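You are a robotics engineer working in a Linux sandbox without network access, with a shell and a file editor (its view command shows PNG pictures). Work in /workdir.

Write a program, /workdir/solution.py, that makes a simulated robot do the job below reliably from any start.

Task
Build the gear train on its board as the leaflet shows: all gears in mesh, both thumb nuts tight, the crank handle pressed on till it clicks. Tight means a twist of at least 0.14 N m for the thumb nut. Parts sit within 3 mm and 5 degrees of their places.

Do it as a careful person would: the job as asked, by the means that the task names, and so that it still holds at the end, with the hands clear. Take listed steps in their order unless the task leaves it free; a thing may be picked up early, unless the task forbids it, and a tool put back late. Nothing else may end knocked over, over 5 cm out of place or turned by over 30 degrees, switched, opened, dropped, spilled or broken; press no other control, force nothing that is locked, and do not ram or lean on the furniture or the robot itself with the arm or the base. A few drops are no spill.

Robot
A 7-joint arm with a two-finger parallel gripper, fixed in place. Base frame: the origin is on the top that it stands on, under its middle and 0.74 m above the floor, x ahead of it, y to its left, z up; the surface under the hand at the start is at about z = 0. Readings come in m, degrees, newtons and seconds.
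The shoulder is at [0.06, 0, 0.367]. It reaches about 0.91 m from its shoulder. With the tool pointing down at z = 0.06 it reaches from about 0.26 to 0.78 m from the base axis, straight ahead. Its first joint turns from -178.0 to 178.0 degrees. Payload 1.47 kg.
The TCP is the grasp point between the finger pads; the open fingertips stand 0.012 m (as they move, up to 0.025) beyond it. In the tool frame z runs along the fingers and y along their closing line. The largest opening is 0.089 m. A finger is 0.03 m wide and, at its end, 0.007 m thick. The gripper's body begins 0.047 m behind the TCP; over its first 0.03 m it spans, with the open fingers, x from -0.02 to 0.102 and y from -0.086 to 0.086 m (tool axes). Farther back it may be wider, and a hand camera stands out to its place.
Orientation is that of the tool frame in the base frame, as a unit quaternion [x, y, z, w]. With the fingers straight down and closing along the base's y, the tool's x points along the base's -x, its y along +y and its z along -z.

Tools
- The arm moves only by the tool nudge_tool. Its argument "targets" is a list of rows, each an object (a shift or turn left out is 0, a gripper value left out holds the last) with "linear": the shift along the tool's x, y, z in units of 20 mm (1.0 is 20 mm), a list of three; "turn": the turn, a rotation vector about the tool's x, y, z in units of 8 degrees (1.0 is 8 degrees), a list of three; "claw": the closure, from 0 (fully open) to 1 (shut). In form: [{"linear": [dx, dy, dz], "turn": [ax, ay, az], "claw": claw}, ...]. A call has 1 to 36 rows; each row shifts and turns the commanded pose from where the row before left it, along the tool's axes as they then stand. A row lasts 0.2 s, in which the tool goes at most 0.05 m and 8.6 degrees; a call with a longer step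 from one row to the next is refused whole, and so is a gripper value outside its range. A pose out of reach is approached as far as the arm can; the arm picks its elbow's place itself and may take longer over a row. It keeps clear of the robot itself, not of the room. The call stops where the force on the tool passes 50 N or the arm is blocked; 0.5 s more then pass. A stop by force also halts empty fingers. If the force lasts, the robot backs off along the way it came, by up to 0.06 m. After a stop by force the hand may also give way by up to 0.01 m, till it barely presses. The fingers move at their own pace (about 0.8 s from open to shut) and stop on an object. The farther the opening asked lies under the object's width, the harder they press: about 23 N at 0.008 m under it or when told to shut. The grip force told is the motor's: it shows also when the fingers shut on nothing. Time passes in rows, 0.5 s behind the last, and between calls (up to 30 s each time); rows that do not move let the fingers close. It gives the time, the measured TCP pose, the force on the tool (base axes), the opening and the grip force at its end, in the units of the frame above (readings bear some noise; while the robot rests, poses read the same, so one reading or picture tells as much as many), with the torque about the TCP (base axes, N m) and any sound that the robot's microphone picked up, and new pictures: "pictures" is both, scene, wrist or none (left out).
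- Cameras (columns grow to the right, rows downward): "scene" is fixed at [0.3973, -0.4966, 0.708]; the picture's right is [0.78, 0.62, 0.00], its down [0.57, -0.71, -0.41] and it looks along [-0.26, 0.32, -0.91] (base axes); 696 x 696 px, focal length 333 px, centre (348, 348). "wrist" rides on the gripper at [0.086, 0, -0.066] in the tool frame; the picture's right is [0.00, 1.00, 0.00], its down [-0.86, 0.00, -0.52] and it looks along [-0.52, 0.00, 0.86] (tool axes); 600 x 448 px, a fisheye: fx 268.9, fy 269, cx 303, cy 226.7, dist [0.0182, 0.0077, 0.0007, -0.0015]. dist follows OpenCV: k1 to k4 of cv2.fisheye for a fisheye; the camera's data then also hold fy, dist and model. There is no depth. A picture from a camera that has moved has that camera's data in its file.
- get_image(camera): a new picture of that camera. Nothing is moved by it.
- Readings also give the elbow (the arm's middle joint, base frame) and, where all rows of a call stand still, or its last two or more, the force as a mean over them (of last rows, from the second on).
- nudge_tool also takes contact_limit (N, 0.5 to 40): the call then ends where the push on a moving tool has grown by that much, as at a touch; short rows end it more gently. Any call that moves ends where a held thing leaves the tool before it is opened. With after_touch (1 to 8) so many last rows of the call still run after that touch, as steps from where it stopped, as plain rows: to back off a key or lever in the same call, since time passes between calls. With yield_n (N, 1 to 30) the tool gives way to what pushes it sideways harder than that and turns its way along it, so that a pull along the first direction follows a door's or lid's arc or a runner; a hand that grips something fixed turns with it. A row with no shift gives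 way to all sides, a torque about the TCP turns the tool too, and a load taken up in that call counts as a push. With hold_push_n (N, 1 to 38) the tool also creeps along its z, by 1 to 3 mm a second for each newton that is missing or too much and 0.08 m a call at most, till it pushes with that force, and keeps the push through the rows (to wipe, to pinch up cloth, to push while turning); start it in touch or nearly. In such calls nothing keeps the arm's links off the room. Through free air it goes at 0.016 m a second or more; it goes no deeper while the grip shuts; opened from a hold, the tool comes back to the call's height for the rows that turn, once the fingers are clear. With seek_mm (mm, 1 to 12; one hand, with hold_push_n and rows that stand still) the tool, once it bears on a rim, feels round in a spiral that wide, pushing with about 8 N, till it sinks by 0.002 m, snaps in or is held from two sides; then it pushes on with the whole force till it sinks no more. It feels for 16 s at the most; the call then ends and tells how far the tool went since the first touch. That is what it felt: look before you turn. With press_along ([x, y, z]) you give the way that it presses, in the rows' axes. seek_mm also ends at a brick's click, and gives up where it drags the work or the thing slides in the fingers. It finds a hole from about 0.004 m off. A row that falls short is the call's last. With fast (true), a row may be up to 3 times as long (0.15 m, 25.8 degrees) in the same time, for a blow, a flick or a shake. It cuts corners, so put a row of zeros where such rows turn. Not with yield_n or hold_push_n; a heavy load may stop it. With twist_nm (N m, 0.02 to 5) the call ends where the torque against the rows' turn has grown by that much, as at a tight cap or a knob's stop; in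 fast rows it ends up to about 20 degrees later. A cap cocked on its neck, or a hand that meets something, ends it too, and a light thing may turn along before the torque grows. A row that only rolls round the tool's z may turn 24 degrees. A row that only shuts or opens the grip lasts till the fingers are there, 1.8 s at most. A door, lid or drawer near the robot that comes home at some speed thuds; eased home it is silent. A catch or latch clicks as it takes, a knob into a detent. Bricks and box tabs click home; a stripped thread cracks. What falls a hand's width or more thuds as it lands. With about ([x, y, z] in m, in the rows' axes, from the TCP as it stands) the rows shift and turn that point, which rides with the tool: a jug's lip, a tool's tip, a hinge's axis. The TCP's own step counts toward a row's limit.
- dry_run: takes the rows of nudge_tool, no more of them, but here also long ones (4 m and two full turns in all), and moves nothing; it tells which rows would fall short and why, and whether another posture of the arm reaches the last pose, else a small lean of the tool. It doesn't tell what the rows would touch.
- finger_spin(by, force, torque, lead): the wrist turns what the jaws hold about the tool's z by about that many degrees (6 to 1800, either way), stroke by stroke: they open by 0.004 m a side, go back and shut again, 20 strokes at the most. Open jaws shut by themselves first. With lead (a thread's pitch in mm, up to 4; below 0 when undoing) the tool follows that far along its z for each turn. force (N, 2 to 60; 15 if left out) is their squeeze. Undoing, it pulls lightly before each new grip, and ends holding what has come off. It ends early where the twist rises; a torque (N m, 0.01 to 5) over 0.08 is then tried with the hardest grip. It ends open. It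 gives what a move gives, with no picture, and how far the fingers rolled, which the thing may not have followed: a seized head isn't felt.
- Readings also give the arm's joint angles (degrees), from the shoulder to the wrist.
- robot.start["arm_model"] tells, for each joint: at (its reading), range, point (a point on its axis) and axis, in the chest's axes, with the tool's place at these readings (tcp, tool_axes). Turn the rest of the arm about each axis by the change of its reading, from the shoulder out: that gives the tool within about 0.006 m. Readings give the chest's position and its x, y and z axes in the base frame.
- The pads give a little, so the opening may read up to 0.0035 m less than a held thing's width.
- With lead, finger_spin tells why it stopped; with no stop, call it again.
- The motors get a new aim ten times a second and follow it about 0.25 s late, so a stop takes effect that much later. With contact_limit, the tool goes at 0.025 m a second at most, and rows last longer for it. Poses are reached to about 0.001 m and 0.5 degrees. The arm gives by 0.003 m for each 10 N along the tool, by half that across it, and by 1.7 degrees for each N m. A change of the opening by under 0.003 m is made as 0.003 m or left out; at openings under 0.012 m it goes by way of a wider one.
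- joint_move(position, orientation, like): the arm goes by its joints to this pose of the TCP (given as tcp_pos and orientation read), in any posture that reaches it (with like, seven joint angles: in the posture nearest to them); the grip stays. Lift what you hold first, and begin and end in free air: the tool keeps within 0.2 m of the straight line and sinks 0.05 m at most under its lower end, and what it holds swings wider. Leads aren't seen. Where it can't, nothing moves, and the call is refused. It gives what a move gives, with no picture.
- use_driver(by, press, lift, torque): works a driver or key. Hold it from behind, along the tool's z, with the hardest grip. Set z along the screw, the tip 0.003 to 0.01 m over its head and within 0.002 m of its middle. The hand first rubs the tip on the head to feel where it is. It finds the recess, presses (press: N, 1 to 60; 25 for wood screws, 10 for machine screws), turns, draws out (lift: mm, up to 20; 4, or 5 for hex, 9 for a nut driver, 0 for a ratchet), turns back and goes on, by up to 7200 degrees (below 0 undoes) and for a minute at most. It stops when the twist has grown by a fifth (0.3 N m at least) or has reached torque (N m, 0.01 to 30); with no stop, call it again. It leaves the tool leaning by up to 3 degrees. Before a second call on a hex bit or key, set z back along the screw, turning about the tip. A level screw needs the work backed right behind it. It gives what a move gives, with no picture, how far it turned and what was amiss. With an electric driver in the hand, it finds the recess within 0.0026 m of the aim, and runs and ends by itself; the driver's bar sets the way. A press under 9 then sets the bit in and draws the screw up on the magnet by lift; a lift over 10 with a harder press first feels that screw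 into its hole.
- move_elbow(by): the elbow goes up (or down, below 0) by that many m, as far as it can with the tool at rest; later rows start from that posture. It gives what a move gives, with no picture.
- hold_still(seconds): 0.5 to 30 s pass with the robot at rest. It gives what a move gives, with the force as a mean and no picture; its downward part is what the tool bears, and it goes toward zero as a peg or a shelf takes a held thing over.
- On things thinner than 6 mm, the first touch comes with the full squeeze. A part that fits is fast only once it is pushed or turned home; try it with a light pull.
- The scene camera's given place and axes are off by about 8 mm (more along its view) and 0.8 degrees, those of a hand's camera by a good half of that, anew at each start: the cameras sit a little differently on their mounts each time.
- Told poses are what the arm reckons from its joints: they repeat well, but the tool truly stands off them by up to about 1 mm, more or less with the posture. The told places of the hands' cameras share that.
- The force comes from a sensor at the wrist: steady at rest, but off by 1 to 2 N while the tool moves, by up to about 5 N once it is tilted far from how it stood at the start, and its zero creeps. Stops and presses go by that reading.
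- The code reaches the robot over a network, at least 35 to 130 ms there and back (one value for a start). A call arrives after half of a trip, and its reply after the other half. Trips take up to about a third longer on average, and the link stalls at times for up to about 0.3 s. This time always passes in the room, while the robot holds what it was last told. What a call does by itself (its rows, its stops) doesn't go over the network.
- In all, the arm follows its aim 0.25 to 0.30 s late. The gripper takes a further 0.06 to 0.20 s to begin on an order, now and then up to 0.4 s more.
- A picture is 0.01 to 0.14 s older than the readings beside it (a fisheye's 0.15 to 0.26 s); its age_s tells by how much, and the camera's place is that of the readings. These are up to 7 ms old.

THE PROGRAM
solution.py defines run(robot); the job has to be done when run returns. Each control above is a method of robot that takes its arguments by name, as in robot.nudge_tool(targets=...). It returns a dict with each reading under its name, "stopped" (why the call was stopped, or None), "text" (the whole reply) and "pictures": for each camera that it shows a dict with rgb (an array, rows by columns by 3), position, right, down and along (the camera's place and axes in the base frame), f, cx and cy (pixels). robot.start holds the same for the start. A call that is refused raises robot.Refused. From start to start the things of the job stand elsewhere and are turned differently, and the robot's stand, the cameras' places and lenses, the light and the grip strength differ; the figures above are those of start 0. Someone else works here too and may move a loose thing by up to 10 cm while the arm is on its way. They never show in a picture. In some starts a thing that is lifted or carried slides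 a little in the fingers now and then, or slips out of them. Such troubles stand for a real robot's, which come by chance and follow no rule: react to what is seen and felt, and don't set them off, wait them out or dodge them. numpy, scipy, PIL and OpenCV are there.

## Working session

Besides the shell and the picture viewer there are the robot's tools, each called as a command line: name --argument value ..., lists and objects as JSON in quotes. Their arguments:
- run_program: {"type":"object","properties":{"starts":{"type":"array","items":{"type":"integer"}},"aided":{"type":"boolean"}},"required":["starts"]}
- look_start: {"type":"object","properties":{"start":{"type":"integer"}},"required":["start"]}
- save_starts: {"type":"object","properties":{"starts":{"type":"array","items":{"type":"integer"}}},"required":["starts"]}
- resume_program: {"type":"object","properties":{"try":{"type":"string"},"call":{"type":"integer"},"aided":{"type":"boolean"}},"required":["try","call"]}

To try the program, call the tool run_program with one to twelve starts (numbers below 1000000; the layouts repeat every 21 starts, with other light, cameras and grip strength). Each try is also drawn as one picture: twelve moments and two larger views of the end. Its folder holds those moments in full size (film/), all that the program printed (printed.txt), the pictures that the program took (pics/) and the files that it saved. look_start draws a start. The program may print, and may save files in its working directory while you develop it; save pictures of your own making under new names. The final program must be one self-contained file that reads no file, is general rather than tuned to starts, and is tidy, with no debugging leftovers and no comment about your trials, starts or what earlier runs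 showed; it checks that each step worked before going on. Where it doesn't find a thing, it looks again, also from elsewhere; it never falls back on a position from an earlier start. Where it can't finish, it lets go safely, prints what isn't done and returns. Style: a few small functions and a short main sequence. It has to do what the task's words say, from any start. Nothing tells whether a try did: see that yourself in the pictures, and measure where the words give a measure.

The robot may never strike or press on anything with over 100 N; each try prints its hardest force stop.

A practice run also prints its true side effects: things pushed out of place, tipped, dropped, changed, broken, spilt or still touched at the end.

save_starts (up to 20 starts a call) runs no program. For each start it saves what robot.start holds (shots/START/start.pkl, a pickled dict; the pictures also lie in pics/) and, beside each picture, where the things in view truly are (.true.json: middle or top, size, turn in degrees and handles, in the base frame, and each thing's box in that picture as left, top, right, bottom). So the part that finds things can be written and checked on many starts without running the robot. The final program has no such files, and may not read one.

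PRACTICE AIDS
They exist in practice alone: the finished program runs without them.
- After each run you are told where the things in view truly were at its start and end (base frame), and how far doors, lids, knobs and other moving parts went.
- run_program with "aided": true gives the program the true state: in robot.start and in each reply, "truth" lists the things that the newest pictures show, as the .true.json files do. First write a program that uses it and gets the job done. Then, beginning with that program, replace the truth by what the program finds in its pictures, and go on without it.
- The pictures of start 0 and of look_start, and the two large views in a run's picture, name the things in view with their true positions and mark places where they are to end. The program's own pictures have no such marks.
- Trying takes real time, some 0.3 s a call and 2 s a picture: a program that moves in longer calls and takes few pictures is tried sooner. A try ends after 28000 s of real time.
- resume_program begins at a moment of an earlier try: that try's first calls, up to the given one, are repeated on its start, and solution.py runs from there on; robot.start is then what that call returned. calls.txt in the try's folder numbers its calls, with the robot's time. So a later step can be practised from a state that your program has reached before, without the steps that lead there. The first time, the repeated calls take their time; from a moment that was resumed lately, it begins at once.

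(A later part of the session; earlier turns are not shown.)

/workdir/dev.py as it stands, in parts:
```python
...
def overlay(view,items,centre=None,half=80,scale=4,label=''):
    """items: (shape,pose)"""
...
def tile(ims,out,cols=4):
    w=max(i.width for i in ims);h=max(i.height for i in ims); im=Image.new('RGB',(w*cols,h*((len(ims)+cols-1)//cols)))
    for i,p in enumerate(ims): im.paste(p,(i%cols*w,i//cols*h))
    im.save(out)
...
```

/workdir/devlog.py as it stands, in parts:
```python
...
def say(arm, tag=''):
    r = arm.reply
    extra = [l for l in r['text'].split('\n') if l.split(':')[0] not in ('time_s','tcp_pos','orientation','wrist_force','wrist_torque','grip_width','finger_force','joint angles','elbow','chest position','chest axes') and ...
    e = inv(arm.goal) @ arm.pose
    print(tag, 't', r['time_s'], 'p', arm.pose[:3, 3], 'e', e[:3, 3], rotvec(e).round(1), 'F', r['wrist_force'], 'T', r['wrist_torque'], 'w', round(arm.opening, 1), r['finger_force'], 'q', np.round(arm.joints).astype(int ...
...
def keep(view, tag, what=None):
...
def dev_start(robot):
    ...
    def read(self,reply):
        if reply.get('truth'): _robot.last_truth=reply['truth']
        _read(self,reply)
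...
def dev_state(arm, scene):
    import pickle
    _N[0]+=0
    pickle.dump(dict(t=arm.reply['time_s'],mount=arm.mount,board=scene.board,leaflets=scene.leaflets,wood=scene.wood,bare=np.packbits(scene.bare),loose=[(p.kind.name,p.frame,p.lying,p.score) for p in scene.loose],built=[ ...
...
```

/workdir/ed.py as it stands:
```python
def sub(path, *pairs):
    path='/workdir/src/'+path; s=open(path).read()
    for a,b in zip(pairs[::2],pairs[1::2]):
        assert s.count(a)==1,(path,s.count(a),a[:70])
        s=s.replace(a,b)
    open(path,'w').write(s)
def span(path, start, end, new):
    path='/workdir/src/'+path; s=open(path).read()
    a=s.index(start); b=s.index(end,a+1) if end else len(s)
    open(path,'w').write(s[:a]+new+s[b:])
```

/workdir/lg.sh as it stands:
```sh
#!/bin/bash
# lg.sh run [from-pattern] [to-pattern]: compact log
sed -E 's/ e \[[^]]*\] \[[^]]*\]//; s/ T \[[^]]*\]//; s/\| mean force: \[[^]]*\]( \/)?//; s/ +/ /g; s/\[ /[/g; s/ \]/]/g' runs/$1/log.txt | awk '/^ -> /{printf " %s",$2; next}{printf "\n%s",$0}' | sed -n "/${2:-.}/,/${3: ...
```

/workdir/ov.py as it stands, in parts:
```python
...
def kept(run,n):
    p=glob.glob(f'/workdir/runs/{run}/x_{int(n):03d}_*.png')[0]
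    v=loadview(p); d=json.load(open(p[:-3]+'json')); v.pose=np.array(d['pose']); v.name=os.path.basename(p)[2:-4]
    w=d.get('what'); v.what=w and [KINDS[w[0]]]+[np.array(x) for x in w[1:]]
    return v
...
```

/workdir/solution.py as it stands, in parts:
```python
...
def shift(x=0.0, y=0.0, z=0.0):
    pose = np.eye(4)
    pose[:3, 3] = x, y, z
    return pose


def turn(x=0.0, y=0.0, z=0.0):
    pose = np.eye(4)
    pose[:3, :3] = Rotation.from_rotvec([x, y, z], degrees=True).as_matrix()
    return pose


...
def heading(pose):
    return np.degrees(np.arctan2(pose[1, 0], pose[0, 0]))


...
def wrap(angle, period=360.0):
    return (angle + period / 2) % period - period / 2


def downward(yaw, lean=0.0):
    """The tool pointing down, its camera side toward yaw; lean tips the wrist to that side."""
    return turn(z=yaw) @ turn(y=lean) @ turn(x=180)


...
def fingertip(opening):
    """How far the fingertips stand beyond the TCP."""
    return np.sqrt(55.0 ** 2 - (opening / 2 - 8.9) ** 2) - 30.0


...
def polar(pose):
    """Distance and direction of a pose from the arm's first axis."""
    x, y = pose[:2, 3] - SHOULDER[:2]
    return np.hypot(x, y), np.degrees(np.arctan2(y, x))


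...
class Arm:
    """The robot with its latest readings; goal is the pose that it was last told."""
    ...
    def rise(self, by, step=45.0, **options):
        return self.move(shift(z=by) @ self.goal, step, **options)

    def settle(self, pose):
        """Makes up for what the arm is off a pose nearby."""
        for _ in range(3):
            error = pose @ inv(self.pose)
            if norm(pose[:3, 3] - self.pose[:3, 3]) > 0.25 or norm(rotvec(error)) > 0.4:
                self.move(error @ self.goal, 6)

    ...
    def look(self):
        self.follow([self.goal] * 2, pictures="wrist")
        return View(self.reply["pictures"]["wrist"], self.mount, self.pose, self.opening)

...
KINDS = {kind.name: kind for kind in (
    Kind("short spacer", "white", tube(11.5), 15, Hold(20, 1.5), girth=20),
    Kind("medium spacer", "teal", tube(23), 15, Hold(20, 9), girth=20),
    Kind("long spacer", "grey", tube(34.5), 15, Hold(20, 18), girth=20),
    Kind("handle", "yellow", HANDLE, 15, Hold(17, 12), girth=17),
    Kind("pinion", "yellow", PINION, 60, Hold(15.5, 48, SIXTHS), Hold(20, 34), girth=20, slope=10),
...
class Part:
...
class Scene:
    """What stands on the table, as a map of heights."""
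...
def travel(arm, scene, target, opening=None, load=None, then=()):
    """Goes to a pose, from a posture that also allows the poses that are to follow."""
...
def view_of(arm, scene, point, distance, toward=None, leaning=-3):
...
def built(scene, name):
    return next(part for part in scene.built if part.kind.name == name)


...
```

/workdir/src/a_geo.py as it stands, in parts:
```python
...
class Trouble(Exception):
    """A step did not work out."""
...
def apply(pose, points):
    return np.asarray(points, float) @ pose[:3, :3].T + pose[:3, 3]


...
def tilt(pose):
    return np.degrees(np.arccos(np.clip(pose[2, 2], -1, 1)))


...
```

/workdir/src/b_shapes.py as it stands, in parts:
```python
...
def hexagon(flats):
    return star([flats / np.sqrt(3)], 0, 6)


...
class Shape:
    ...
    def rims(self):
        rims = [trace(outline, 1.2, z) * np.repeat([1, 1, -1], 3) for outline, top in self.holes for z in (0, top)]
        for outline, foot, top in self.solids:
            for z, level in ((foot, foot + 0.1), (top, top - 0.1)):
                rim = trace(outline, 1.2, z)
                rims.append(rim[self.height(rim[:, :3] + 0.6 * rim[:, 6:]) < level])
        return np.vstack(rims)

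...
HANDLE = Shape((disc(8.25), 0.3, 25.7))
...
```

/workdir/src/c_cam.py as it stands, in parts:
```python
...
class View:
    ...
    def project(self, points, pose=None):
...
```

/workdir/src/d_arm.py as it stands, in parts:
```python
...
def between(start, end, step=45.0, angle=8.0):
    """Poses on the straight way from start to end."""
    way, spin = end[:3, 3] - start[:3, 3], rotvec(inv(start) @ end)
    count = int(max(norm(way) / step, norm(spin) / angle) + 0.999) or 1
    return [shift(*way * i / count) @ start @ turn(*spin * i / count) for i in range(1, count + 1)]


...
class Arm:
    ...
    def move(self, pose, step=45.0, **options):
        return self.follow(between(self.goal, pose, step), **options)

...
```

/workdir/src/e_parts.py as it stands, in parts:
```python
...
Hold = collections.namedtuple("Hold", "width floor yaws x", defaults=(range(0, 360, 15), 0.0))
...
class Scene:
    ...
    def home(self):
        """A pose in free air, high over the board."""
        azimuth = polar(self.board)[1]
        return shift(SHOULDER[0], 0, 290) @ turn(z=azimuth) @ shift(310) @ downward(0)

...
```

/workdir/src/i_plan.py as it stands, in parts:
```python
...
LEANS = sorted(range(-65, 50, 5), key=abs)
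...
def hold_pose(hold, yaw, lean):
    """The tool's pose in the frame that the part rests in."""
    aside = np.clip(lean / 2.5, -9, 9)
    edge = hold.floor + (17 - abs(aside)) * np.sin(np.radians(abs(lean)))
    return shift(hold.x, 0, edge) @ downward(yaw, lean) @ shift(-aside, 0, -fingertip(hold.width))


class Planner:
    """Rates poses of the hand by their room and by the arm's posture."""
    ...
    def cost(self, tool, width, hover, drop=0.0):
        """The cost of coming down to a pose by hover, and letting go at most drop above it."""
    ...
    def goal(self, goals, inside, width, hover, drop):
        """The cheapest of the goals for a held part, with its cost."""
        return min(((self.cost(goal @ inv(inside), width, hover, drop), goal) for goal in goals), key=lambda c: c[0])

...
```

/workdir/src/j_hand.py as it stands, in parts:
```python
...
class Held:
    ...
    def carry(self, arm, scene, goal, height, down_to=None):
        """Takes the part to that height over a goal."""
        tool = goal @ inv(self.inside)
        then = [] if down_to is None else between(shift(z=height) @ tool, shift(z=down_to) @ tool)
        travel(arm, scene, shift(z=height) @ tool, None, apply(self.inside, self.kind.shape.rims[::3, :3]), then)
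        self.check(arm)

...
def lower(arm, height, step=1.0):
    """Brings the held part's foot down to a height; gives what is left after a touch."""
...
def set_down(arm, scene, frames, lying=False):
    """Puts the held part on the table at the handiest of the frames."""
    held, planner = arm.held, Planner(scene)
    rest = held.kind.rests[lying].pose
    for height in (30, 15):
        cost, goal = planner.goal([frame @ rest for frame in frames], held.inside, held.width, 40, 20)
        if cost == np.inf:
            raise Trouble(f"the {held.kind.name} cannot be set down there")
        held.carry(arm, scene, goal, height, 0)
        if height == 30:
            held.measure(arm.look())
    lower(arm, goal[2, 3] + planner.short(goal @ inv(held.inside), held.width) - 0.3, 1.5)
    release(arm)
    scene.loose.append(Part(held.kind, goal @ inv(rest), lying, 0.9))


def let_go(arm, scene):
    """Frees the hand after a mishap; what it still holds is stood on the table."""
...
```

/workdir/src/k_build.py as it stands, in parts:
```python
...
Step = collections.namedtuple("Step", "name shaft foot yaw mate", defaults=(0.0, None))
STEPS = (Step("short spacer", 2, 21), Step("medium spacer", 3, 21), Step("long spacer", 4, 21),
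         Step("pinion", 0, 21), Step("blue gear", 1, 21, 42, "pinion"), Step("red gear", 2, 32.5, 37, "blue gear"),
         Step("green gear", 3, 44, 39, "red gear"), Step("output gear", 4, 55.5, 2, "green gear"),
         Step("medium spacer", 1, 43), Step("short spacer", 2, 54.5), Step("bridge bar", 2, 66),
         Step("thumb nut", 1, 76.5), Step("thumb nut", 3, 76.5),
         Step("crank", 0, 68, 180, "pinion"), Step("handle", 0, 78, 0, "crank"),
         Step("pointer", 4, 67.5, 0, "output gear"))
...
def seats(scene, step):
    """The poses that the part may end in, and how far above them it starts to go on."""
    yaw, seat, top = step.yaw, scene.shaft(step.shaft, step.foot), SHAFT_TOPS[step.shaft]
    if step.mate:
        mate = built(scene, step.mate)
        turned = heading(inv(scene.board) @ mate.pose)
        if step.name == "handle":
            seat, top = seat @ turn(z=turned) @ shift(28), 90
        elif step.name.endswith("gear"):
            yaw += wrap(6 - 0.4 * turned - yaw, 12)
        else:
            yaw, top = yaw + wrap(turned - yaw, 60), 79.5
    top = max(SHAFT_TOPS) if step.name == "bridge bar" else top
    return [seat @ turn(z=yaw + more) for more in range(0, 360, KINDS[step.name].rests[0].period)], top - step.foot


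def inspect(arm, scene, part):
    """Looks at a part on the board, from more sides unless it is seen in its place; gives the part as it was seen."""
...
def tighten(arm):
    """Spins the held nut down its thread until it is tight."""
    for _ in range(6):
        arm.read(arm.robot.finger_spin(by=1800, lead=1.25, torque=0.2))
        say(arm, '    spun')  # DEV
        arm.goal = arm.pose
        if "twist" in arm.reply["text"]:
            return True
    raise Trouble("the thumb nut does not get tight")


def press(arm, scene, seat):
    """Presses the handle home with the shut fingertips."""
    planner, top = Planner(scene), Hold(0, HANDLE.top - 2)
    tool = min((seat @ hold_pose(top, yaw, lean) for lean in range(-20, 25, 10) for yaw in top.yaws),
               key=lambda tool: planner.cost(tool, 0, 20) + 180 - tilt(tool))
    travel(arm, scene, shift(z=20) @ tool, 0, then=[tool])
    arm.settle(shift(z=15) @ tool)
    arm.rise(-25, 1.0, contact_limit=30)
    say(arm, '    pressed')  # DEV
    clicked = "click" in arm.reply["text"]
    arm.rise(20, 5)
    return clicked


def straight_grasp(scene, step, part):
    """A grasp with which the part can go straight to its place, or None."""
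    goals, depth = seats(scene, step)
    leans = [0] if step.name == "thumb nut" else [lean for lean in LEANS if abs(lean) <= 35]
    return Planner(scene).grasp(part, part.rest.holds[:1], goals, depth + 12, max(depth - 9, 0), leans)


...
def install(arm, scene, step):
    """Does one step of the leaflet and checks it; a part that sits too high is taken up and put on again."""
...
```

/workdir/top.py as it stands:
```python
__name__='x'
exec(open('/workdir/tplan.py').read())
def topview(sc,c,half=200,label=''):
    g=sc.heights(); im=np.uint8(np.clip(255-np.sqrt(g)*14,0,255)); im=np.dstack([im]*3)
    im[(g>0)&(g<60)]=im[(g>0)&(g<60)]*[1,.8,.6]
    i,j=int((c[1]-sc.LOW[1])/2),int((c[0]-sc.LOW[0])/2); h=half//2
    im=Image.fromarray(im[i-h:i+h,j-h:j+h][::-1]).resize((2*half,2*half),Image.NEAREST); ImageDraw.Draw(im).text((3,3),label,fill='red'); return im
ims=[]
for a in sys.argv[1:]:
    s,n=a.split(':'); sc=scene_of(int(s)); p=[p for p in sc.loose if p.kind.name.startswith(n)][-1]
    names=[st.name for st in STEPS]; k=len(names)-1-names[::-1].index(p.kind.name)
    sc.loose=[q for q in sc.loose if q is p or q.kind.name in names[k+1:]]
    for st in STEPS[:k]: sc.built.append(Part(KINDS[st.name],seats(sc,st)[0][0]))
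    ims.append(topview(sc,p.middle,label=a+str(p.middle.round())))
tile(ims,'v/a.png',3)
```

```bash
cd /workdir && for r in 016_start0 016_start2; do W=260 ./lg.sh $r 'STEP crank' 'STEP handle 0 1' | grep -v 'grasp cost 200\|  elbow\|^ elbow\| board '; echo; done; grep -A3 'pressed' runs/016_start0/log.txt | head -2 | cut -c1-500
```

```text
STEP crank 0 0 t 1031.2
 inspected pinion share 0.64 [0.11 -0.04 0.28] yaw -123.9 TRUE-fit [0.6 -0.4 0.2] tilt 0/0 x_065_seat
 located crank 0 score 0.81 share 0.71 [161.06 -638.13 10.48] -137.53819885793618 x_066_near
 grasp cost 21 (10, -57, 25)
 gripped t 1055.9 p [169.4 -629.9 28.4] F [-0.1, -0.2, 0.4] w 24.4 23.0 q [-65, 57, -16, 87, 8, 33, 58] 
 in hand [0.54 0.48 0.45 0.37 0.31 0.26 0.26] [0.42 -0.59 0.17] [-0.15 -0.14 -0.49] swell -0.08 TRUE-fit [-0.6 0.6 -0.8] tilt 0/0 x_067_held
 lowered to 71.5, left 5.5 t 1072.9 p [260. -44.7 105.5] F [-0.1, -0.4, 0.1] w 24.4 23.0 q [-16, -15, 2, 178, 30, 21, -128] | stopped in row 8: the force on the tool changed by as much as was asked; the commanded pose now lies on the row's line, as far along a
 in hand [0.6 0.55 0.48 0.38 0.39 0.39 0.31] [-0.27 0.23 -0.1] [-0.16 -0.13 0.41] swell 0.05 TRUE-fit [-0.6 0.4 -1.2] tilt 1/0 x_068_held
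 lowered to 71.5, left -0.3 t 1083.3 p [259.7 -45. 99.7] F [0.1, -0.4, 0.2] w 24.4 23.0 q [-14, -12, -1, 178, 33, 20, -132] | 
 lowered to 72.0, left -0.8 t 1083.3 p [259.7 -45. 99.7] F [0.1, -0.4, 0.2] w 24.4 23.0 q [-14, -12, -1, 178, 33, 20, -132] | 
 lowered to 68.0, left 0.5 t 1084.8 p [260.1 -45. 97.] F [-1.0, -0.1, 5.4] w 24.4 23.2 q [-13, -11, -1, 178, 34, 18, -132] | 
 inspected crank share 0.63 [0.01 -0.03 1.15] yaw 173.4 TRUE-fit [0.3 0. 0.6] tilt 4/0 x_069_seat
STEP handle 0 0 t 1094.5
 inspected crank share 0.67 [-0.01 0.01 0.66] yaw 173.8 TRUE-fit [0.4 0. 0.1] tilt 4/0 x_070_seat
 located handle 1 score 0.76 share 0.68 [373.39 -373.83 8.5] 55.05689622192891 x_071_near x_072_hole
 hole 0 0.9803675
 grasp cost 72 (35, 102, 17)
 gripped t 1118.2 p [383.8 -359.4 30.8] F [-0.3, -0.2, 0.1] w 16.8 22.9 q [-39, 40, 2, 118, -64, 42, -35] 
 in hand [0.67 0.71 0.6 0.72 0.6 0.58 0.8] [6.44 -0.11 1.11] [0.16 18.36 0.53] swell 0.05 TRUE-fit [-4.3 0.6 2.] tilt 1/18 x_073_held
 lowered to -0.3, left 6.8 t 1134.0 p [275.8 -385.7 39.] F [-0.2, -0.6, 0.0] w 16.8 22.5 q [-118, 46, 43, 133, -169, 18, 121] | stopped in row 8: the force on the tool changed by as much as was asked; the commanded pose now lies on the row's line, as far along
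 located handle 0 score 0.76 share 0.81 [280.49 -393.12 12.85] 0.0 x_074_near
 grasp cost 6 (5, 1, 17)
 gripped t 1154.1 p [280.8 -392.9 38.6] F [-0.2, -0.3, 0.4] w 16.8 23.4 q [-46, 57, -24, 87, -153, -47, 159] 
 unwind [-43.9 57. -28.5 87.2 -148.4 -49.7 155.5] True
 in hand [0.59 0.5 0.53 0.45 0.46 0.49 0.5] [0.34 -0.41 0.07] [0. 0.1 0.3] swell 0.01 TRUE-fit [-0.1 -0.1 0.2] tilt 0/0 x_075_held
 lowered to 82.0, left 4.4 t 1169.9 p [262.6 -15.7 125.1] F [-0.2, 0.1, 1.4] w 16.8 23.8 q [57, 19, -72, 151, -147, -32, 142] | stopped in row 10: the force on the tool changed by as much as was asked; the commanded pose now lies on the row's line, as far alon
 in hand [0.69 0.57 0.65 0.54 0.63 0.44 0.47] [0.2 -0.17 0.1] [0.15 0.06 -0.04] swell -0.22 TRUE-fit [0. 0.5 -0.2] tilt 1/0 x_076_held
 lowered to 82.0, left -0.2 t 1181.2 p [261.5 -17.1 120.6] F [-0.2, -0.3, 0.3] w 16.8 22.5 q [53, 19, -68, 151, -147, -31, 141] | 
 lowered to 82.0, left -0.2 t 1181.2 p [261.5 -17.1 120.6] F [-0.2, -0.3, 0.3] w 16.8 22.5 q [53, 19, -68, 151, -147, -31, 141] | 
 lowered to 78.0, left 1.0 t 1182.6 p [262. -16.6 117.8] F [0.0, 0.7, 2.1] w 16.8 23.1 q [52, 19, -67, 151, -146, -31, 140] | 
 pressed t 1197.5 p [262.7 -13.8 125.6] F [-2.4, 5.6, 25.1] w 0.0 16.8 q [15, 7, -64, 168, -116, -30, 16] | heard: snap
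 inspected handle share 0.27 [0.04 0.03 -0.52] yaw 143.8 TRUE-fit [-0.3 -2.7 0.4] tilt 9/0 x_077_seat
 inspected handle share 0.21 [0.01 0.01 -0.6] yaw 143.8 TRUE-fit [2. 1.8 0.4] tilt 9/0 x_078_seat
 inspected handle share 0.53 [-0.07 0.06 2.31] yaw 143.8 TRUE-fit [-2.5 0.2 3.4] tilt 9/0 x_079_seat
 grasp cost 6 (5, -1, 17)
 gripped t 1244.3 p [261.7 -16.9 117.5] F [-0.1, 0.5, 0.5] w 16.8 23.1 q [57, 24, -75, 153, -137, -33, 130] 
 in hand [0.61 0.58 0.62 0.46 0.45 0.61 0.27] [2.52 -0.05 0.97] [0.02 3.39 0.01] swell -0.36 TRUE-fit [-1.6 0.4 0.4] tilt 1/3 x_080_held
 lowered to 82.0, left 0.4 t 1256.3 p [262.1 -16.5 120.9] F [0.4, -0.4, 0.1] w 16.8 22.6 q [45, 20, -60, 148, -150, -34, 145] | 
 lowered to 82.0, left 0.5 t 1257.2 p [262.2 -16.5 121.] F [0.1, -0.3, 0.0] w 16.8 22.8 q [45, 20, -60, 148, -150, -34, 145] | 
 lowered to 78.0, left 1.0 t 1258.8 p [262.3 -16.5 117.5] F [-0.2, 0.1, 3.9] w 16.8 23.1 q [44, 21, -59, 148, -149, -33, 144] | 
 pressed t 1273.7 p [262.3 -12.6 127.9] F [-0.6, -0.3, 6.2] w 0.0 16.4 q [11, 7, -59, 167, -119, -30, 18] | stopped in row 25: the force on the tool changed by as much as was asked; the commanded pose now lies on the row's line, as far along as the tool got
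 inspected handle share 0.23 [0.03 0.04 1.79] yaw 143.8 TRUE-fit [-1.1 -2.7 2.7] tilt 8/0 x_081_seat
 inspected handle share 0.17 [0.01 0.02 -1.07] yaw 143.8 TRUE-fit [2.8 1.2 0.] tilt 8/0 x_082_seat
 inspected handle share 0.18 [-0.01 0.02 0.72] yaw 143.8 TRUE-fit [-2.6 1.3 1.8] tilt 8/0 x_083_seat
TROUBLE the handle is not in its place
 t 1299.8 p [262.5 -7. 180.3] F [-0.3, -0.3, 0.3] w 88.4 0.1 q [69, 76, -105, 163, -108, -86, 175] 
STEP handle 0 1 t 1299.8

STEP crank 0 0 t 989.6
 inspected pinion share 0.63 [0.08 0.05 0.02] yaw 178.7 TRUE-fit [-0. -0.1 0.] tilt 0/0 x_066_seat
 located crank 0 score 0.83 share 0.74 [185.25 -579.95 10.47] 152.74990517182212 x_067_near
 grasp cost 13 (0, 50, 25)
 gripped t 1011.9 p [195.9 -586. 26.8] F [0.3, -0.3, -0.3] w 24.4 22.2 q [-71, 52, -7, 92, 11, 36, -56] 
 in hand [0.7 0.58 0.58 0.59 0.59 0.59 0.15] [-0.28 0.01 0.03] [-0.04 0.22 0.04] swell -0.20 TRUE-fit [0.4 -0.2 -1.2] tilt 0/0 x_068_held
 lowered to 71.5, left 5.5 t 1023.4 p [259.8 -195.9 103.9] F [0.5, 0.1, -0.1] w 24.4 22.3 q [-31, -2, -14, 168, -1, 14, 47] | stopped in row 8: the force on the tool changed by as much as was asked; the commanded pose now lies on the row's line, as far along a
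 in hand [0.69 0.58 0.58 0.59 0.59 0.58 0.17] [0.05 -0.27 0.15] [-0.02 0.05 0.04] swell -0.17 TRUE-fit [0.3 -0.2 -1.2] tilt 0/0 x_069_held
 lowered to 71.5, left -0.2 t 1033.2 p [259.7 -195.6 98.3] F [0.5, -0.2, -0.4] w 24.4 22.0 q [-31, -1, -14, 167, 0, 14, 47] | 
 lowered to 72.0, left -0.7 t 1033.2 p [259.7 -195.6 98.3] F [0.5, -0.2, -0.4] w 24.4 22.0 q [-31, -1, -14, 167, 0, 14, 47] | 
 lowered to 68.0, left 0.7 t 1034.6 p [259.7 -195.7 95.7] F [0.5, -0.3, -0.5] w 24.4 22.0 q [-31, 0, -14, 167, 1, 13, 46] | 
 inspected crank share 0.68 [-0.03 -0.04 -0.17] yaw 176.6 TRUE-fit [-0.8 0.4 -0.6] tilt 4/0 x_070_seat
STEP handle 0 0 t 1043.0
 inspected crank share 0.68 [-0.02 -0. -0.39] yaw 176.8 TRUE-fit [-0.8 0.4 -0.8] tilt 4/0 x_071_seat
 located handle 1 score 0.78 share 0.82 [423.45 -482.45 8.5] 142.67942678069937 x_072_near
 hole 0 0.5351175
 grasp cost 78 (60, -47, 17)
 grasp cost 16 (0, 16, 17)
 gripped t 1072.0 p [424.3 -483.6 25.9] F [0.6, -0.1, -0.5] w 16.8 21.3 q [-46, 53, -7, 91, 10, 37, -22] 
 in hand [0.79 0.87 0.85 0.86 0.7 0.69 0.41] [1.08 0.05 0.42] [-0.04 -1.96 0.58] swell -0.17 TRUE-fit [0.7 0.3 -1.1] tilt 90/92 x_074_held
 lowered to 8.2, left -0.1 t 1085.2 p [397.9 -338. 26.7] F [0.5, -0.3, -0.4] w 16.8 21.9 q [-60, 38, 13, 123, -18, 23, -123] | 
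 located handle 1 score 0.83 share 0.68 [400.38 -338.05 8.5] 90.22759990922458 x_075_near
 hole 0 0.9853707
 grasp cost 74 (55, -46, 17)
 gripped t 1116.7 p [399.9 -320.4 29.8] F [0.3, -0.3, -0.3] w 16.8 21.3 q [-15, 41, -11, 130, -108, 45, 172] 
 in hand [0.49 0.62 0.53 0.75 0.4 0.69 0.16] [-1.01 -0.54 0.76] [-0.17 -11.82 1.89] swell 0.32 TRUE-fit [-0.6 0.5 0.6] tilt 0/12 x_077_held
 lowered to -0.3, left 2.4 t 1129.2 p [402.8 -263.9 36.] F [-0.5, -0.1, 4.5] w 16.8 22.0 q [-53, 39, 10, 116, 8, 46, 24] | 
 located handle 0 score 0.73 share 0.90 [399.65 -250.61 12.84] 0.0 x_078_near
 grasp cost 1 (0, 6, 17)
 gripped t 1146.3 p [400.2 -250.4 36.2] F [0.5, -0.6, -0.6] w 16.8 21.8 q [-45, 30, 6, 136, -13, 14, 4] 
 in hand [0.63 0.56 0.33 0.43 0.38 0.18 0.34] [0.34 -0.42 0.13] [0.03 0.16 -0.01] swell -0.15 TRUE-fit [-0.5 0.5 -0.6] tilt 1/0 x_079_held
 lowered to 82.0, left -0.6 t 1157.5 p [261.2 -166.5 117.7] F [0.4, 0.0, -0.8] w 16.8 22.8 q [-51, -10, 14, 171, 7, 19, 4] | 
 lowered to 82.0, left -0.6 t 1157.5 p [261.2 -166.5 117.7] F [0.4, 0.0, -0.8] w 16.8 22.8 q [-51, -10, 14, 171, 7, 19, 4] | 
 lowered to 78.0, left 2.4 t 1159.1 p [261.5 -166.2 116.7] F [0.4, 0.1, 0.2] w 16.8 21.6 q [-51, -9, 14, 171, 7, 19, 4] | stopped in row 4: the force on the tool changed by as much as was asked; the commanded pose now lies on the row's line, as far along as th
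 pressed t 1175.3 p [262.7 -161.9 126.2] F [-0.6, 1.9, 7.3] w 0.0 18.0 q [-35, -7, -34, 180, -61, -13, 10] | heard: snap / stopped in row 25: the force on the tool changed by as much as was asked; the commanded pose now lies on the row's line, as far along as 
 inspected handle share 0.20 [0.01 0.02 -1.35] yaw 71.8 TRUE-fit [1.3 -2.3 -0.6] tilt 9/0 x_080_seat
 unwind [6.3 8.4 -47.6 138.2 -175. -40. 135.] False
 inspected handle share 0.29 [-0.02 0.05 0.] yaw 71.8 TRUE-fit [-1.3 2.2 1.] tilt 9/0 x_081_seat
 inspected handle share 0.37 [0.11 0.04 0.99] yaw 71.8 TRUE-fit [-2.1 -1.2 2.] tilt 9/0 x_082_seat
TROUBLE the handle is not in its place
 t 1201.5 p [262. -156.4 182.] F [0.5, -0.3, -1.2] w 88.8 0.0 q [-39, -26, -1, 168, 5, 41, 46] 
STEP handle 0 1 t 1201.5

    pressed t 1197.5 p [262.7 -13.8 125.6] e [ 4.1  -0.86 -4.46] [0.6 0.4 0.2] F [-2.4, 5.6, 25.1] T [0.14, 0.16, -0.04] w 0.0 16.8 q [15, 7, -64, 168, -116, -30, 16] | heard: snap
    elbow [  90.   22. -107.  152. -152.  -44.  138.] [ 109.    8. -118.  150. -170.  -40.  162.] [ 0.5   0.08 -1.48]
```

```bash
cd /workdir; cat ov.py; C=3 python ov.py 016_start2 70 80 81 82 79 77; ls runs/016_start2 | head -30 | tr '\n' ' '; ls runs/016_start2/film
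```

```text
# ov.py run n1 n2 ... : overlays of kept pictures
exec(open('/workdir/dev.py').read())
def kept(run,n):
    p=glob.glob(f'/workdir/runs/{run}/x_{int(n):03d}_*.png')[0]
    v=loadview(p); d=json.load(open(p[:-3]+'json')); v.pose=np.array(d['pose']); v.name=os.path.basename(p)[2:-4]
    w=d.get('what'); v.what=w and [KINDS[w[0]]]+[np.array(x) for x in w[1:]]
    return v
if __name__=='__main__':
    ims=[]
    for n in sys.argv[2:]:
        v=kept(sys.argv[1],n)
        if not v.what: ims.append(Image.fromarray(v.lens['rgb']).resize((400,300))); continue
        sh=v.what[0].shape; c=v.project(apply(v.what[1],sh.middle))
        half=int(max(40,1.25*np.abs(v.project(apply(v.what[1],sh.rims[:,:3]))-c).max())); sc=max(1,round(180/half))
        ims.append(overlay(v,[],c,half,sc,v.name).resize((360,360)))
        for p in v.what[1:]: ims.append(overlay(v,[(sh,p)],c,half,sc,v.name).resize((360,360)))
    tile(ims,'/workdir/v/a.png',int(os.environ.get('C',3)))
calls.txt film film.png log.txt pics printed.txt solution.py state_0121.pkl state_0163.pkl state_0204.pkl state_0242.pkl state_0281.pkl state_0322.pkl state_0363.pkl state_0406.pkl state_0445.pkl state_0482.pkl state_0520.pkl state_0568.pkl state_0759.pkl state_0989.pkl state_1043.pkl state_1201.pkl state_1389.pkl state_1497.pkl state_1608.pkl state_1717.pkl x_001_cal0.json x_001_cal0.png x_002_cal1.json 00_0s.png
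01_50s.png
02_95s.png
03_143s.png
04_233s.png
05_362s.png
06_560s.png
07_798s.png
08_1045s.png
09_1223s.png
10_1511s.png
11_1831s.png
```

View /workdir/v/a.png

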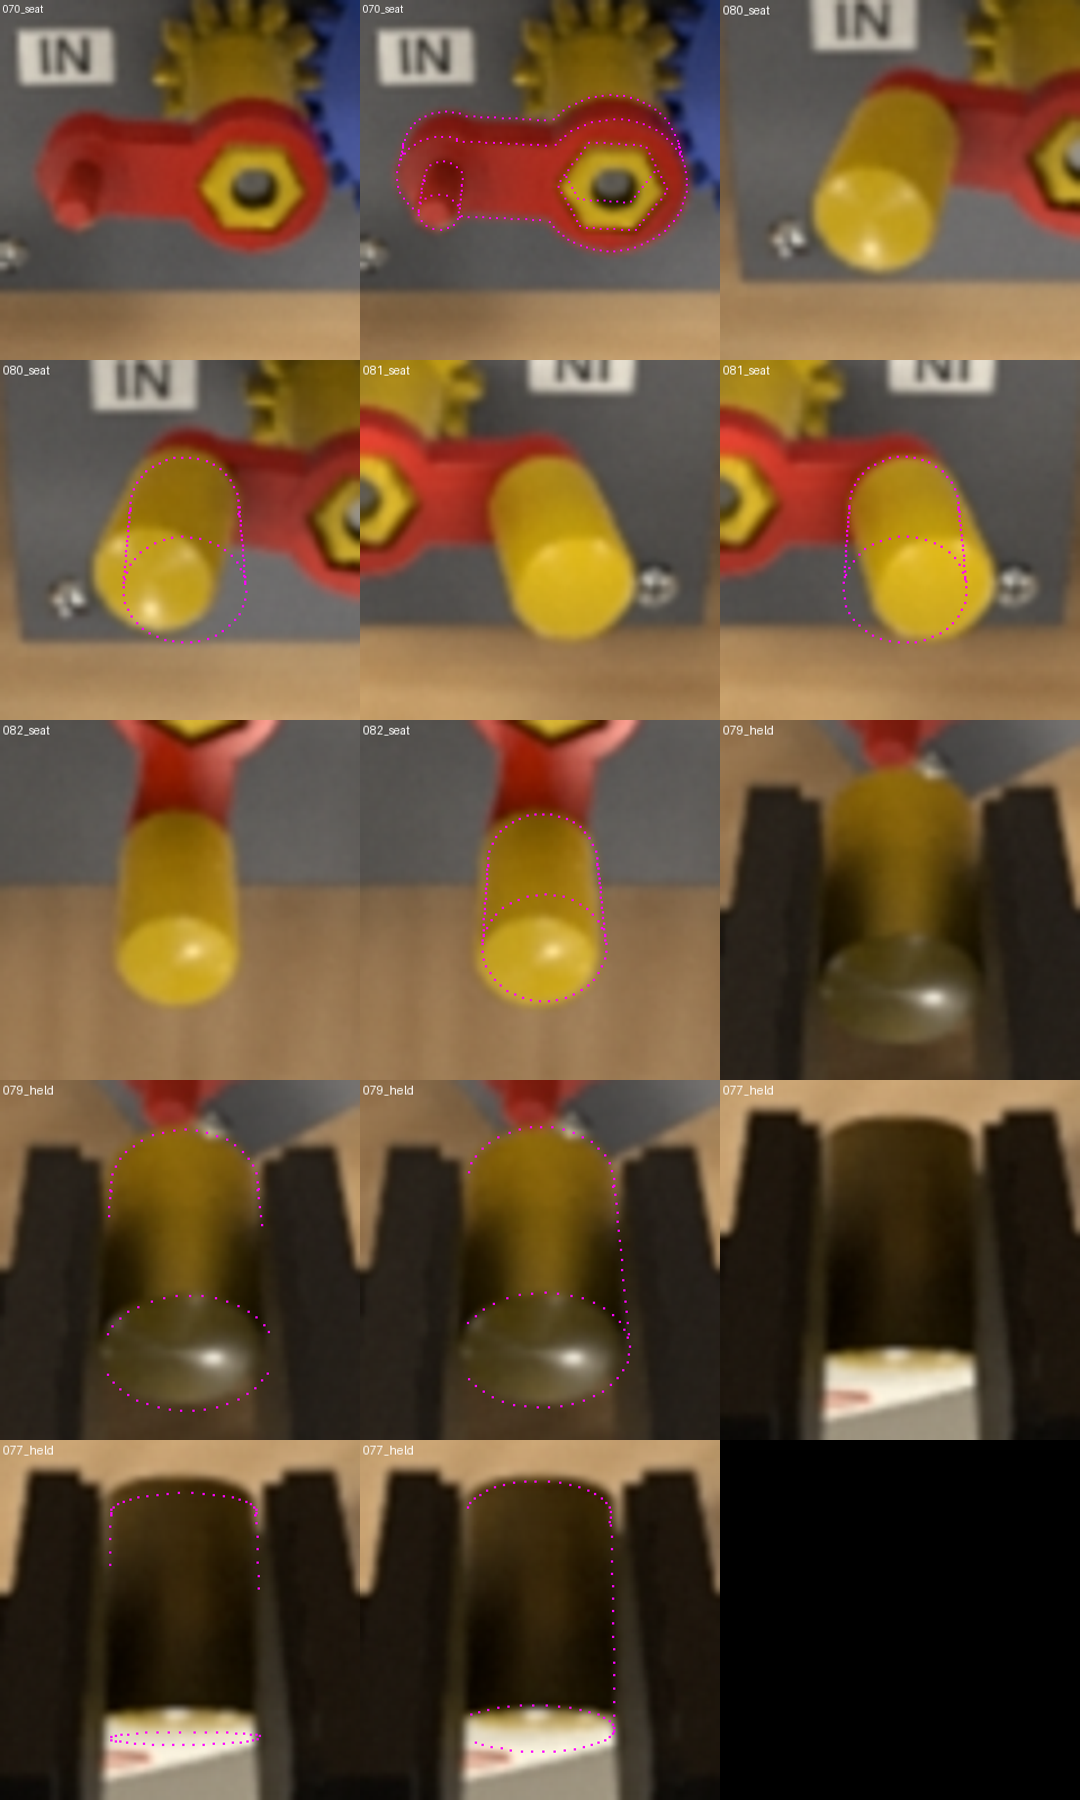

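```bash
cd /workdir && awk '$2>=985 && $2<=991 || $2>=1040 && $2<=1044 || $2>=1155 && $2<=1202' runs/016_start2/calls.txt | tr '\n' ';' | sed 's/ s nudge_tool//g'; cat > mkexp.py <<'E'
# mkexp.py state.pkl body.py : solution.py = src + devlog + embedded state + body (defines exp(arm,scene))
import sys,pickle,base64,zlib,glob
s=open(sys.argv[1],'rb').read()
src=''.join(open(f).read() for f in sorted(glob.glob('/workdir/src/*.py')))+open('/workdir/devlog.py').read()
src+='''
import pickle,base64,zlib
_S=pickle.loads(zlib.decompress(base64.b64decode(%r)))
def T(arm,*names):
    arm.look()
    th=_robot.last_truth; th=th['things'] if isinstance(th,dict) else th
    print('   TRUTH',[(t['name'],t['centre'],t['yaw'],t['tilt'],t['foot_top_z']) for t in th if any(n in t['name'] for n in names)])
def run(robot):
    dev_start(robot)
    import sys; sys.stdout=_out
    s=_S; arm=Arm(robot); arm.mount=s['mount']
    sc=Scene(s['board'],s['wood']); sc.bare=np.unpackbits(s['bare'])[:sc.bare.size].reshape(sc.SIZE).astype(bool)
    sc.loose=[Part(KINDS[n],f,l,c) for n,f,l,c in s['loose']]; sc.built=[Part(KINDS[n],f) for n,f in s['built']]; sc.leaflets=s['leaflets']
    sys.stdout=open('log.txt','w',buffering=1)
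    try: exp(arm,sc)
    finally: sys.stdout=_out
'''%base64.b64encode(zlib.compress(s))
open('/workdir/solution.py','w').write(src+open(sys.argv[2]).read())
E
cat > e5.py <<'E'
def exp(arm,scene):
    T(arm,'crank','pinion')
    crank=built(scene,'crank')
    scene.built.append(Part(KINDS['handle'],crank.frame@shift(28,0,10)))
    for x,lim in ((-8,5),(-8,15)):
        tool=crank.frame@shift(x,0,10+fingertip(0))@downward(90)
        if abs(wrap(heading(tool)-polar(tool)[1]))>120: tool=tool@turn(z=180)
        travel(arm,scene,shift(z=40)@tool,0)
        arm.rise(-30,8); arm.settle(shift(z=10)@tool)
        arm.rise(-14,0.7,contact_limit=lim); say(arm,'pressed')
        T(arm,'crank')
        arm.rise(8,1); arm.rise(40,10)
        T(arm,'crank')
        v=view_of(arm,scene,crank.middle,150,heading(scene.board)+90,25); keep(v,'side'); T(arm,'crank')
E
python mkexp.py runs/016_start2/state_1201.pkl e5.py
```

```text
431 987.6;432 988.5 s move_elbow;433 989.6;434 990.2 s dry_run;469 1042.0;470 1043.0;471 1043.3 s dry_run;537 1157.5;538 1159.1;539 1160.1;540 1161.5;541 1161.6 s dry_run;542 1166.1;543 1167.1 s move_elbow;544 1168.0;545 1168.8;546 1169.6;547 1175.3;548 1176.7;549 1176.8 s dry_run;550 1179.4;551 1180.3 s move_elbow;552 1181.3;553 1181.7 s dry_run;554 1181.8 s dry_run;555 1184.8;556 1189.3 s joint_move;557 1189.5 s dry_run;558 1194.3;559 1195.3 s move_elbow;560 1196.3;561 1196.7 s dry_run;562 1200.5;563 1201.5;564 1201.9 s dry_run;
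```

resume_program --try "016_start2" --call 563 --aided true

```text
start 2: the program ran to its end; ended at 1247 s after 28 calls; force stops 0; side effects: none; picture: runs/017_start2/film.png
truly, at the start (base frame, m): drive pinion middle [0.373, -0.166, 0.029], turned -30.0 degrees; double gear middle [0.488, 0.08, 0.011], turned -105.0 degrees; double gear middle [0.2, -0.058, 0.011], turned -39.0 degrees; double gear middle [0.269, 0.083, 0.011], turned -21.0 degrees; output gear middle [0.338, -0.041, 0.012], turned -75.0 degrees; short spacer middle [0.28, -0.585, 0.006], turned 176.0 degrees; short spacer middle [0.233, -0.659, 0.006], turned 76.0 degrees; medium spacer middle [0.151, -0.305, 0.012], turned -170.0 degrees; medium spacer middle [0.299, -0.544, 0.012], turned -128.0 degrees; long spacer middle [0.433, -0.382, 0.017], turned -26.0 degrees; bridge bar middle [0.12, -0.491, 0.005], turned -96.0 degrees; hand crank middle [0.186, -0.58, 0.011], turned 153.0 degrees; output pointer middle [0.435, -0.708, 0.005], turned -110.0 degrees; thumb nut middle [0.399, -0.258, 0.007], turned -34.0 degrees; thumb nut middle [0.558, -0.587, 0.007], turned 100.0 degrees; crank handle middle [0.424, -0.483, 0.009], turned 143.0 degrees
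truly, at the end (base frame, m): drive pinion middle [0.26, -0.195, 0.05], turned -35.0 degrees; double gear middle [0.26, -0.247, 0.032], turned -167.0 degrees; double gear middle [0.26, -0.3, 0.043], turned -112.0 degrees; double gear middle [0.26, -0.353, 0.055], turned -112.0 degrees; output gear middle [0.26, -0.405, 0.068], turned -146.0 degrees; short spacer middle [0.26, -0.3, 0.06], turned 90.0 degrees; medium spacer middle [0.26, -0.247, 0.055], turned -154.0 degrees; bridge bar middle [0.26, -0.3, 0.071], turned -90.0 degrees; hand crank middle [0.261, -0.183, 0.079], turned 85.0 degrees; output pointer middle [0.435, -0.708, 0.005], turned -110.0 degrees; thumb nut middle [0.26, -0.247, 0.084], turned 152.0 degrees; thumb nut middle [0.26, -0.353, 0.084], turned 164.0 degrees; crank handle middle [0.263, -0.166, 0.09], turned -69.0 degrees; gear train leaflet middle [0.579, -0.314, 0.133], turned -89.0 degrees
```

```bash
cd /workdir && cut -c1-330 runs/017_start2/log.txt | grep -v elbow
```

```text
   TRUTH [('drive pinion', [0.26, -0.195, 0.05], -35.0, 0, [0.021, 0.079]), ('hand crank', [0.261, -0.182, 0.081], 85.0, 9, [0.066, 0.095]), ('crank handle', [0.263, -0.164, 0.09], -69.0, 9, [0.075, 0.105])]
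pressed t 1215.1 p [ 260.  -202.8  103.7] e [0. 0. 0.] [-0.  0.  0.] F [0.6, -0.6, -0.4] T [0.09, 0.1, 0.01] w 0.0 14.2 q [-26, -1, -19, 166, -1, 15, -41] | stopped in row 17: the force on the tool changed by as much as was asked; the commanded pose now lies on the row's line, as far along as the tool got
   TRUTH [('hand crank', [0.261, -0.183, 0.079], 85.0, 3, [0.067, 0.091]), ('crank handle', [0.262, -0.166, 0.09], -69.0, 3, [0.077, 0.104])]
   TRUTH [('hand crank', [0.261, -0.183, 0.079], 85.0, 4, [0.067, 0.092]), ('crank handle', [0.263, -0.166, 0.09], -69.0, 4, [0.076, 0.104])]
   TRUTH [('hand crank', [0.261, -0.183, 0.079], 85.0, 4, [0.067, 0.092]), ('crank handle', [0.263, -0.166, 0.09], -69.0, 4, [0.076, 0.104])]
pressed t 1235.7 p [ 259.4 -202.9  103.7] e [0. 0. 0.] [ 0. -0.  0.] F [1.0, -0.6, -0.5] T [0.1, 0.16, 0.02] w 0.0 16.9 q [-27, -2, -19, 166, -2, 15, -40] | stopped in row 19: the force on the tool changed by as much as was asked; the commanded pose now lies on the row's line, as far along as the tool got
   TRUTH [('hand crank', [0.261, -0.182, 0.079], 85.0, 3, [0.067, 0.092]), ('crank handle', [0.262, -0.166, 0.09], -69.0, 3, [0.077, 0.104])]
   TRUTH [('hand crank', [0.261, -0.183, 0.079], 85.0, 4, [0.067, 0.092]), ('crank handle', [0.263, -0.166, 0.09], -69.0, 4, [0.076, 0.104])]
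   TRUTH [('hand crank', [0.261, -0.183, 0.079], 85.0, 4, [0.067, 0.092]), ('crank handle', [0.263, -0.166, 0.09], -69.0, 4, [0.076, 0.104])]
```

```bash
cd /workdir && cat > /tmp/t3.py <<'E'
__name__='x'
exec(open('/workdir/ov.py').read())
ims=[]
for r,n in (('016_start2',72),('016_start2',73),('016_start2',74),('016_start2',78),('016_start0',71),('016_start0',72),('016_start0',73),('016_start0',74)):
    v=kept(r,n); sh=HANDLE; c=v.project(apply(v.what[1],sh.middle))
    half=int(1.2*np.abs(v.project(apply(v.what[1],sh.rims[:,:3]))-c).max())
    ims.append(overlay(v,[(sh,v.what[1])],c,half,max(1,round(300/half)),v.name).resize((330,330)))
tile(ims,'v/a.png',4)
E
python /tmp/t3.py
```

```text
(no output)
```

View /workdir/v/a.png

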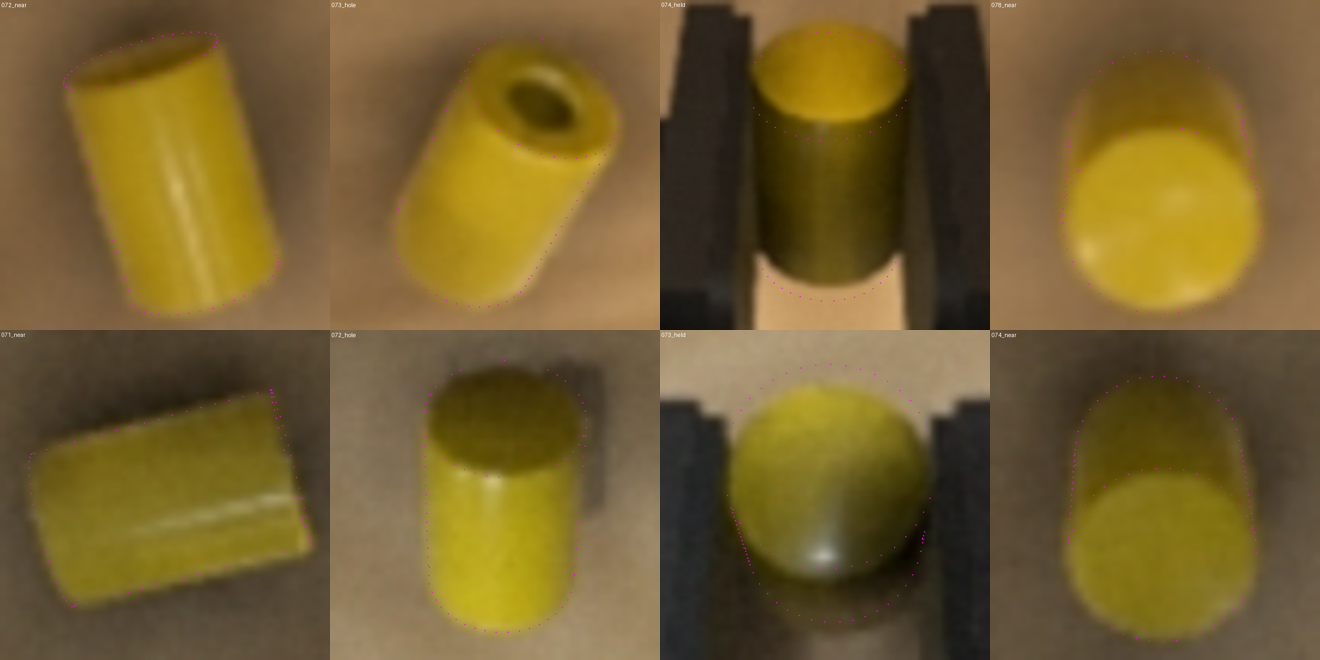

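```bash
cd /workdir && grep -h 'spun' runs/016_start*/log.txt | sed 's/.*|//' | sort | uniq -c | sort -rn | head -5; python - <<'E'
from ed import *
span('j_hand.py','    for height in (30, 15):','    lower(arm, goal[2, 3] + planner','''    cost, goal = planner.goal([frame @ rest for frame in frames], held.inside, held.width, 40, 20)
    if cost == np.inf:
        raise Trouble(f"the {held.kind.name} cannot be set down there")
    held.carry(arm, scene, goal, 25, 0)
''')
span('k_build.py','def press(','def straight_grasp','''def press(arm, scene, spot, forces):
    """Presses on a spot with the shut fingertips, harder each time; tells whether something snapped home."""
    planner = Planner(scene)
    tool = min((spot @ hold_pose(Hold(0, 6), yaw, lean) for lean in LEANS[:11] for yaw in range(0, 360, 15)),
               key=lambda tool: planner.cost(tool, 0, 20) + 180 - tilt(tool))
    travel(arm, scene, shift(z=10) @ tool, 0, then=between(tool, shift(z=-10) @ tool))
    arm.settle(tool)
    for force in forces:
        arm.move(shift(z=-20) @ tool, 0.7, contact_limit=force)
        say(arm, '    pressed %d' % force)  # DEV
        snapped = any(sound in arm.reply["text"] for sound in ("snap", "click"))
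        if snapped:
            break
    arm.move(tool, 2)
    return snapped


def snap_on(arm, scene, handle):
    """Presses the handle home, and then the crank level again, which that tips on its hexagon."""
    snapped = press(arm, scene, handle.frame @ shift(z=HANDLE.top + 1), (14, 22, 32))
    press(arm, scene, built(scene, "crank").frame @ shift(-8, 0, 11), (6,))
    return snapped


''')
sub('k_build.py','seat, top = seat @ turn(z=turned) @ shift(28), 90','seat, top = seat @ turn(z=turned) @ shift(29.3), 89',
'Step("handle", 0, 78, 0, "crank")','Step("handle", 0, 77, 0, "crank")',
'if "twist" in arm.reply["text"]:','if "rose to the torque" in arm.reply["text"]:',
'''        if step.name == "handle":
            felt = press(arm, scene, seat)
        found = inspect(arm, scene, part) or (felt and part)
        if found and found.frame[2, 3] < seat[2, 3] + 2.2:
''','''        if step.name == "handle" and snap_on(arm, scene, part):
            return
        found = inspect(arm, scene, part) or (felt and part)
        if found and found.frame[2, 3] < seat[2, 3] + 2.2 and step.name != "handle":
''')
E
cat > e6.py <<'E'
def exp(arm,scene):
    for step in STEPS[len(scene.built):]:
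        for attempt in range(3):
            print('STEP', step.name, step.shaft, attempt, 't', arm.reply['time_s']); dev_state(arm, scene)
            try:
                install(arm, scene, step); T(arm,'crank','pointer'); break
            except Trouble as trouble:
                print('TROUBLE', trouble); say(arm, '   ')
                let_go(arm, scene)
    travel(arm, scene, scene.home()); T(arm,'crank','pointer','nut')
E
python mkexp.py runs/016_start2/state_1043.pkl e6.py
```

```text
      1  mean force: [0.76, 0.24, 0.13] / fingers rolled: 310.0 / strokes: 4 / stopped: the twist at the wrist rose to the torque asked for
      1  mean force: [0.41, 0.11, 0.27] / fingers rolled: 900.0 / strokes: 6
      1  mean force: [0.38, -0.33, -0.57] / fingers rolled: 311.0 / strokes: 4 / stopped: the twist at the wrist rose to the torque asked for
      1  mean force: [0.36, -0.25, -0.31] / fingers rolled: 1070.0 / strokes: 7
      1  mean force: [0.3, 0.2, 0.27] / fingers rolled: 1080.0 / strokes: 7
```

resume_program --try "016_start2" --call 470 --aided true

```text
start 2: the program ran to its end; ended at 1975 s after 564 calls; force stops 0; side effects: none; picture: runs/018_start2/film.png
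truly, at the start (base frame, m): drive pinion middle [0.373, -0.166, 0.029], turned -30.0 degrees; double gear middle [0.488, 0.08, 0.011], turned -105.0 degrees; double gear middle [0.2, -0.058, 0.011], turned -39.0 degrees; double gear middle [0.269, 0.083, 0.011], turned -21.0 degrees; output gear middle [0.338, -0.041, 0.012], turned -75.0 degrees; short spacer middle [0.28, -0.585, 0.006], turned 176.0 degrees; short spacer middle [0.233, -0.659, 0.006], turned 76.0 degrees; medium spacer middle [0.151, -0.305, 0.012], turned -170.0 degrees; medium spacer middle [0.299, -0.544, 0.012], turned -128.0 degrees; long spacer middle [0.433, -0.382, 0.017], turned -26.0 degrees; bridge bar middle [0.12, -0.491, 0.005], turned -96.0 degrees; hand crank middle [0.186, -0.58, 0.011], turned 153.0 degrees; output pointer middle [0.435, -0.708, 0.005], turned -110.0 degrees; thumb nut middle [0.399, -0.258, 0.007], turned -34.0 degrees; thumb nut middle [0.558, -0.587, 0.007], turned 100.0 degrees; crank handle middle [0.424, -0.483, 0.009], turned 143.0 degrees
truly, at the end (base frame, m): drive pinion middle [0.26, -0.195, 0.05], turned -40.0 degrees; double gear middle [0.26, -0.247, 0.032], turned -164.0 degrees; double gear middle [0.26, -0.3, 0.043], turned -114.0 degrees; double gear middle [0.26, -0.353, 0.055], turned -110.0 degrees; output gear middle [0.26, -0.406, 0.067], turned -149.0 degrees; bridge bar middle [0.26, -0.3, 0.071], turned -90.0 degrees; hand crank middle [0.262, -0.182, 0.082], turned 80.0 degrees; output pointer middle [0.26, -0.417, 0.073], turned -89.0 degrees; thumb nut middle [0.26, -0.247, 0.084], turned 152.0 degrees; thumb nut middle [0.26, -0.353, 0.084], turned 164.0 degrees; crank handle middle [0.402, -0.306, 0.013], turned -153.0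 degrees; gear train leaflet middle [0.579, -0.314, 0.133], turned -89.0 degrees
```

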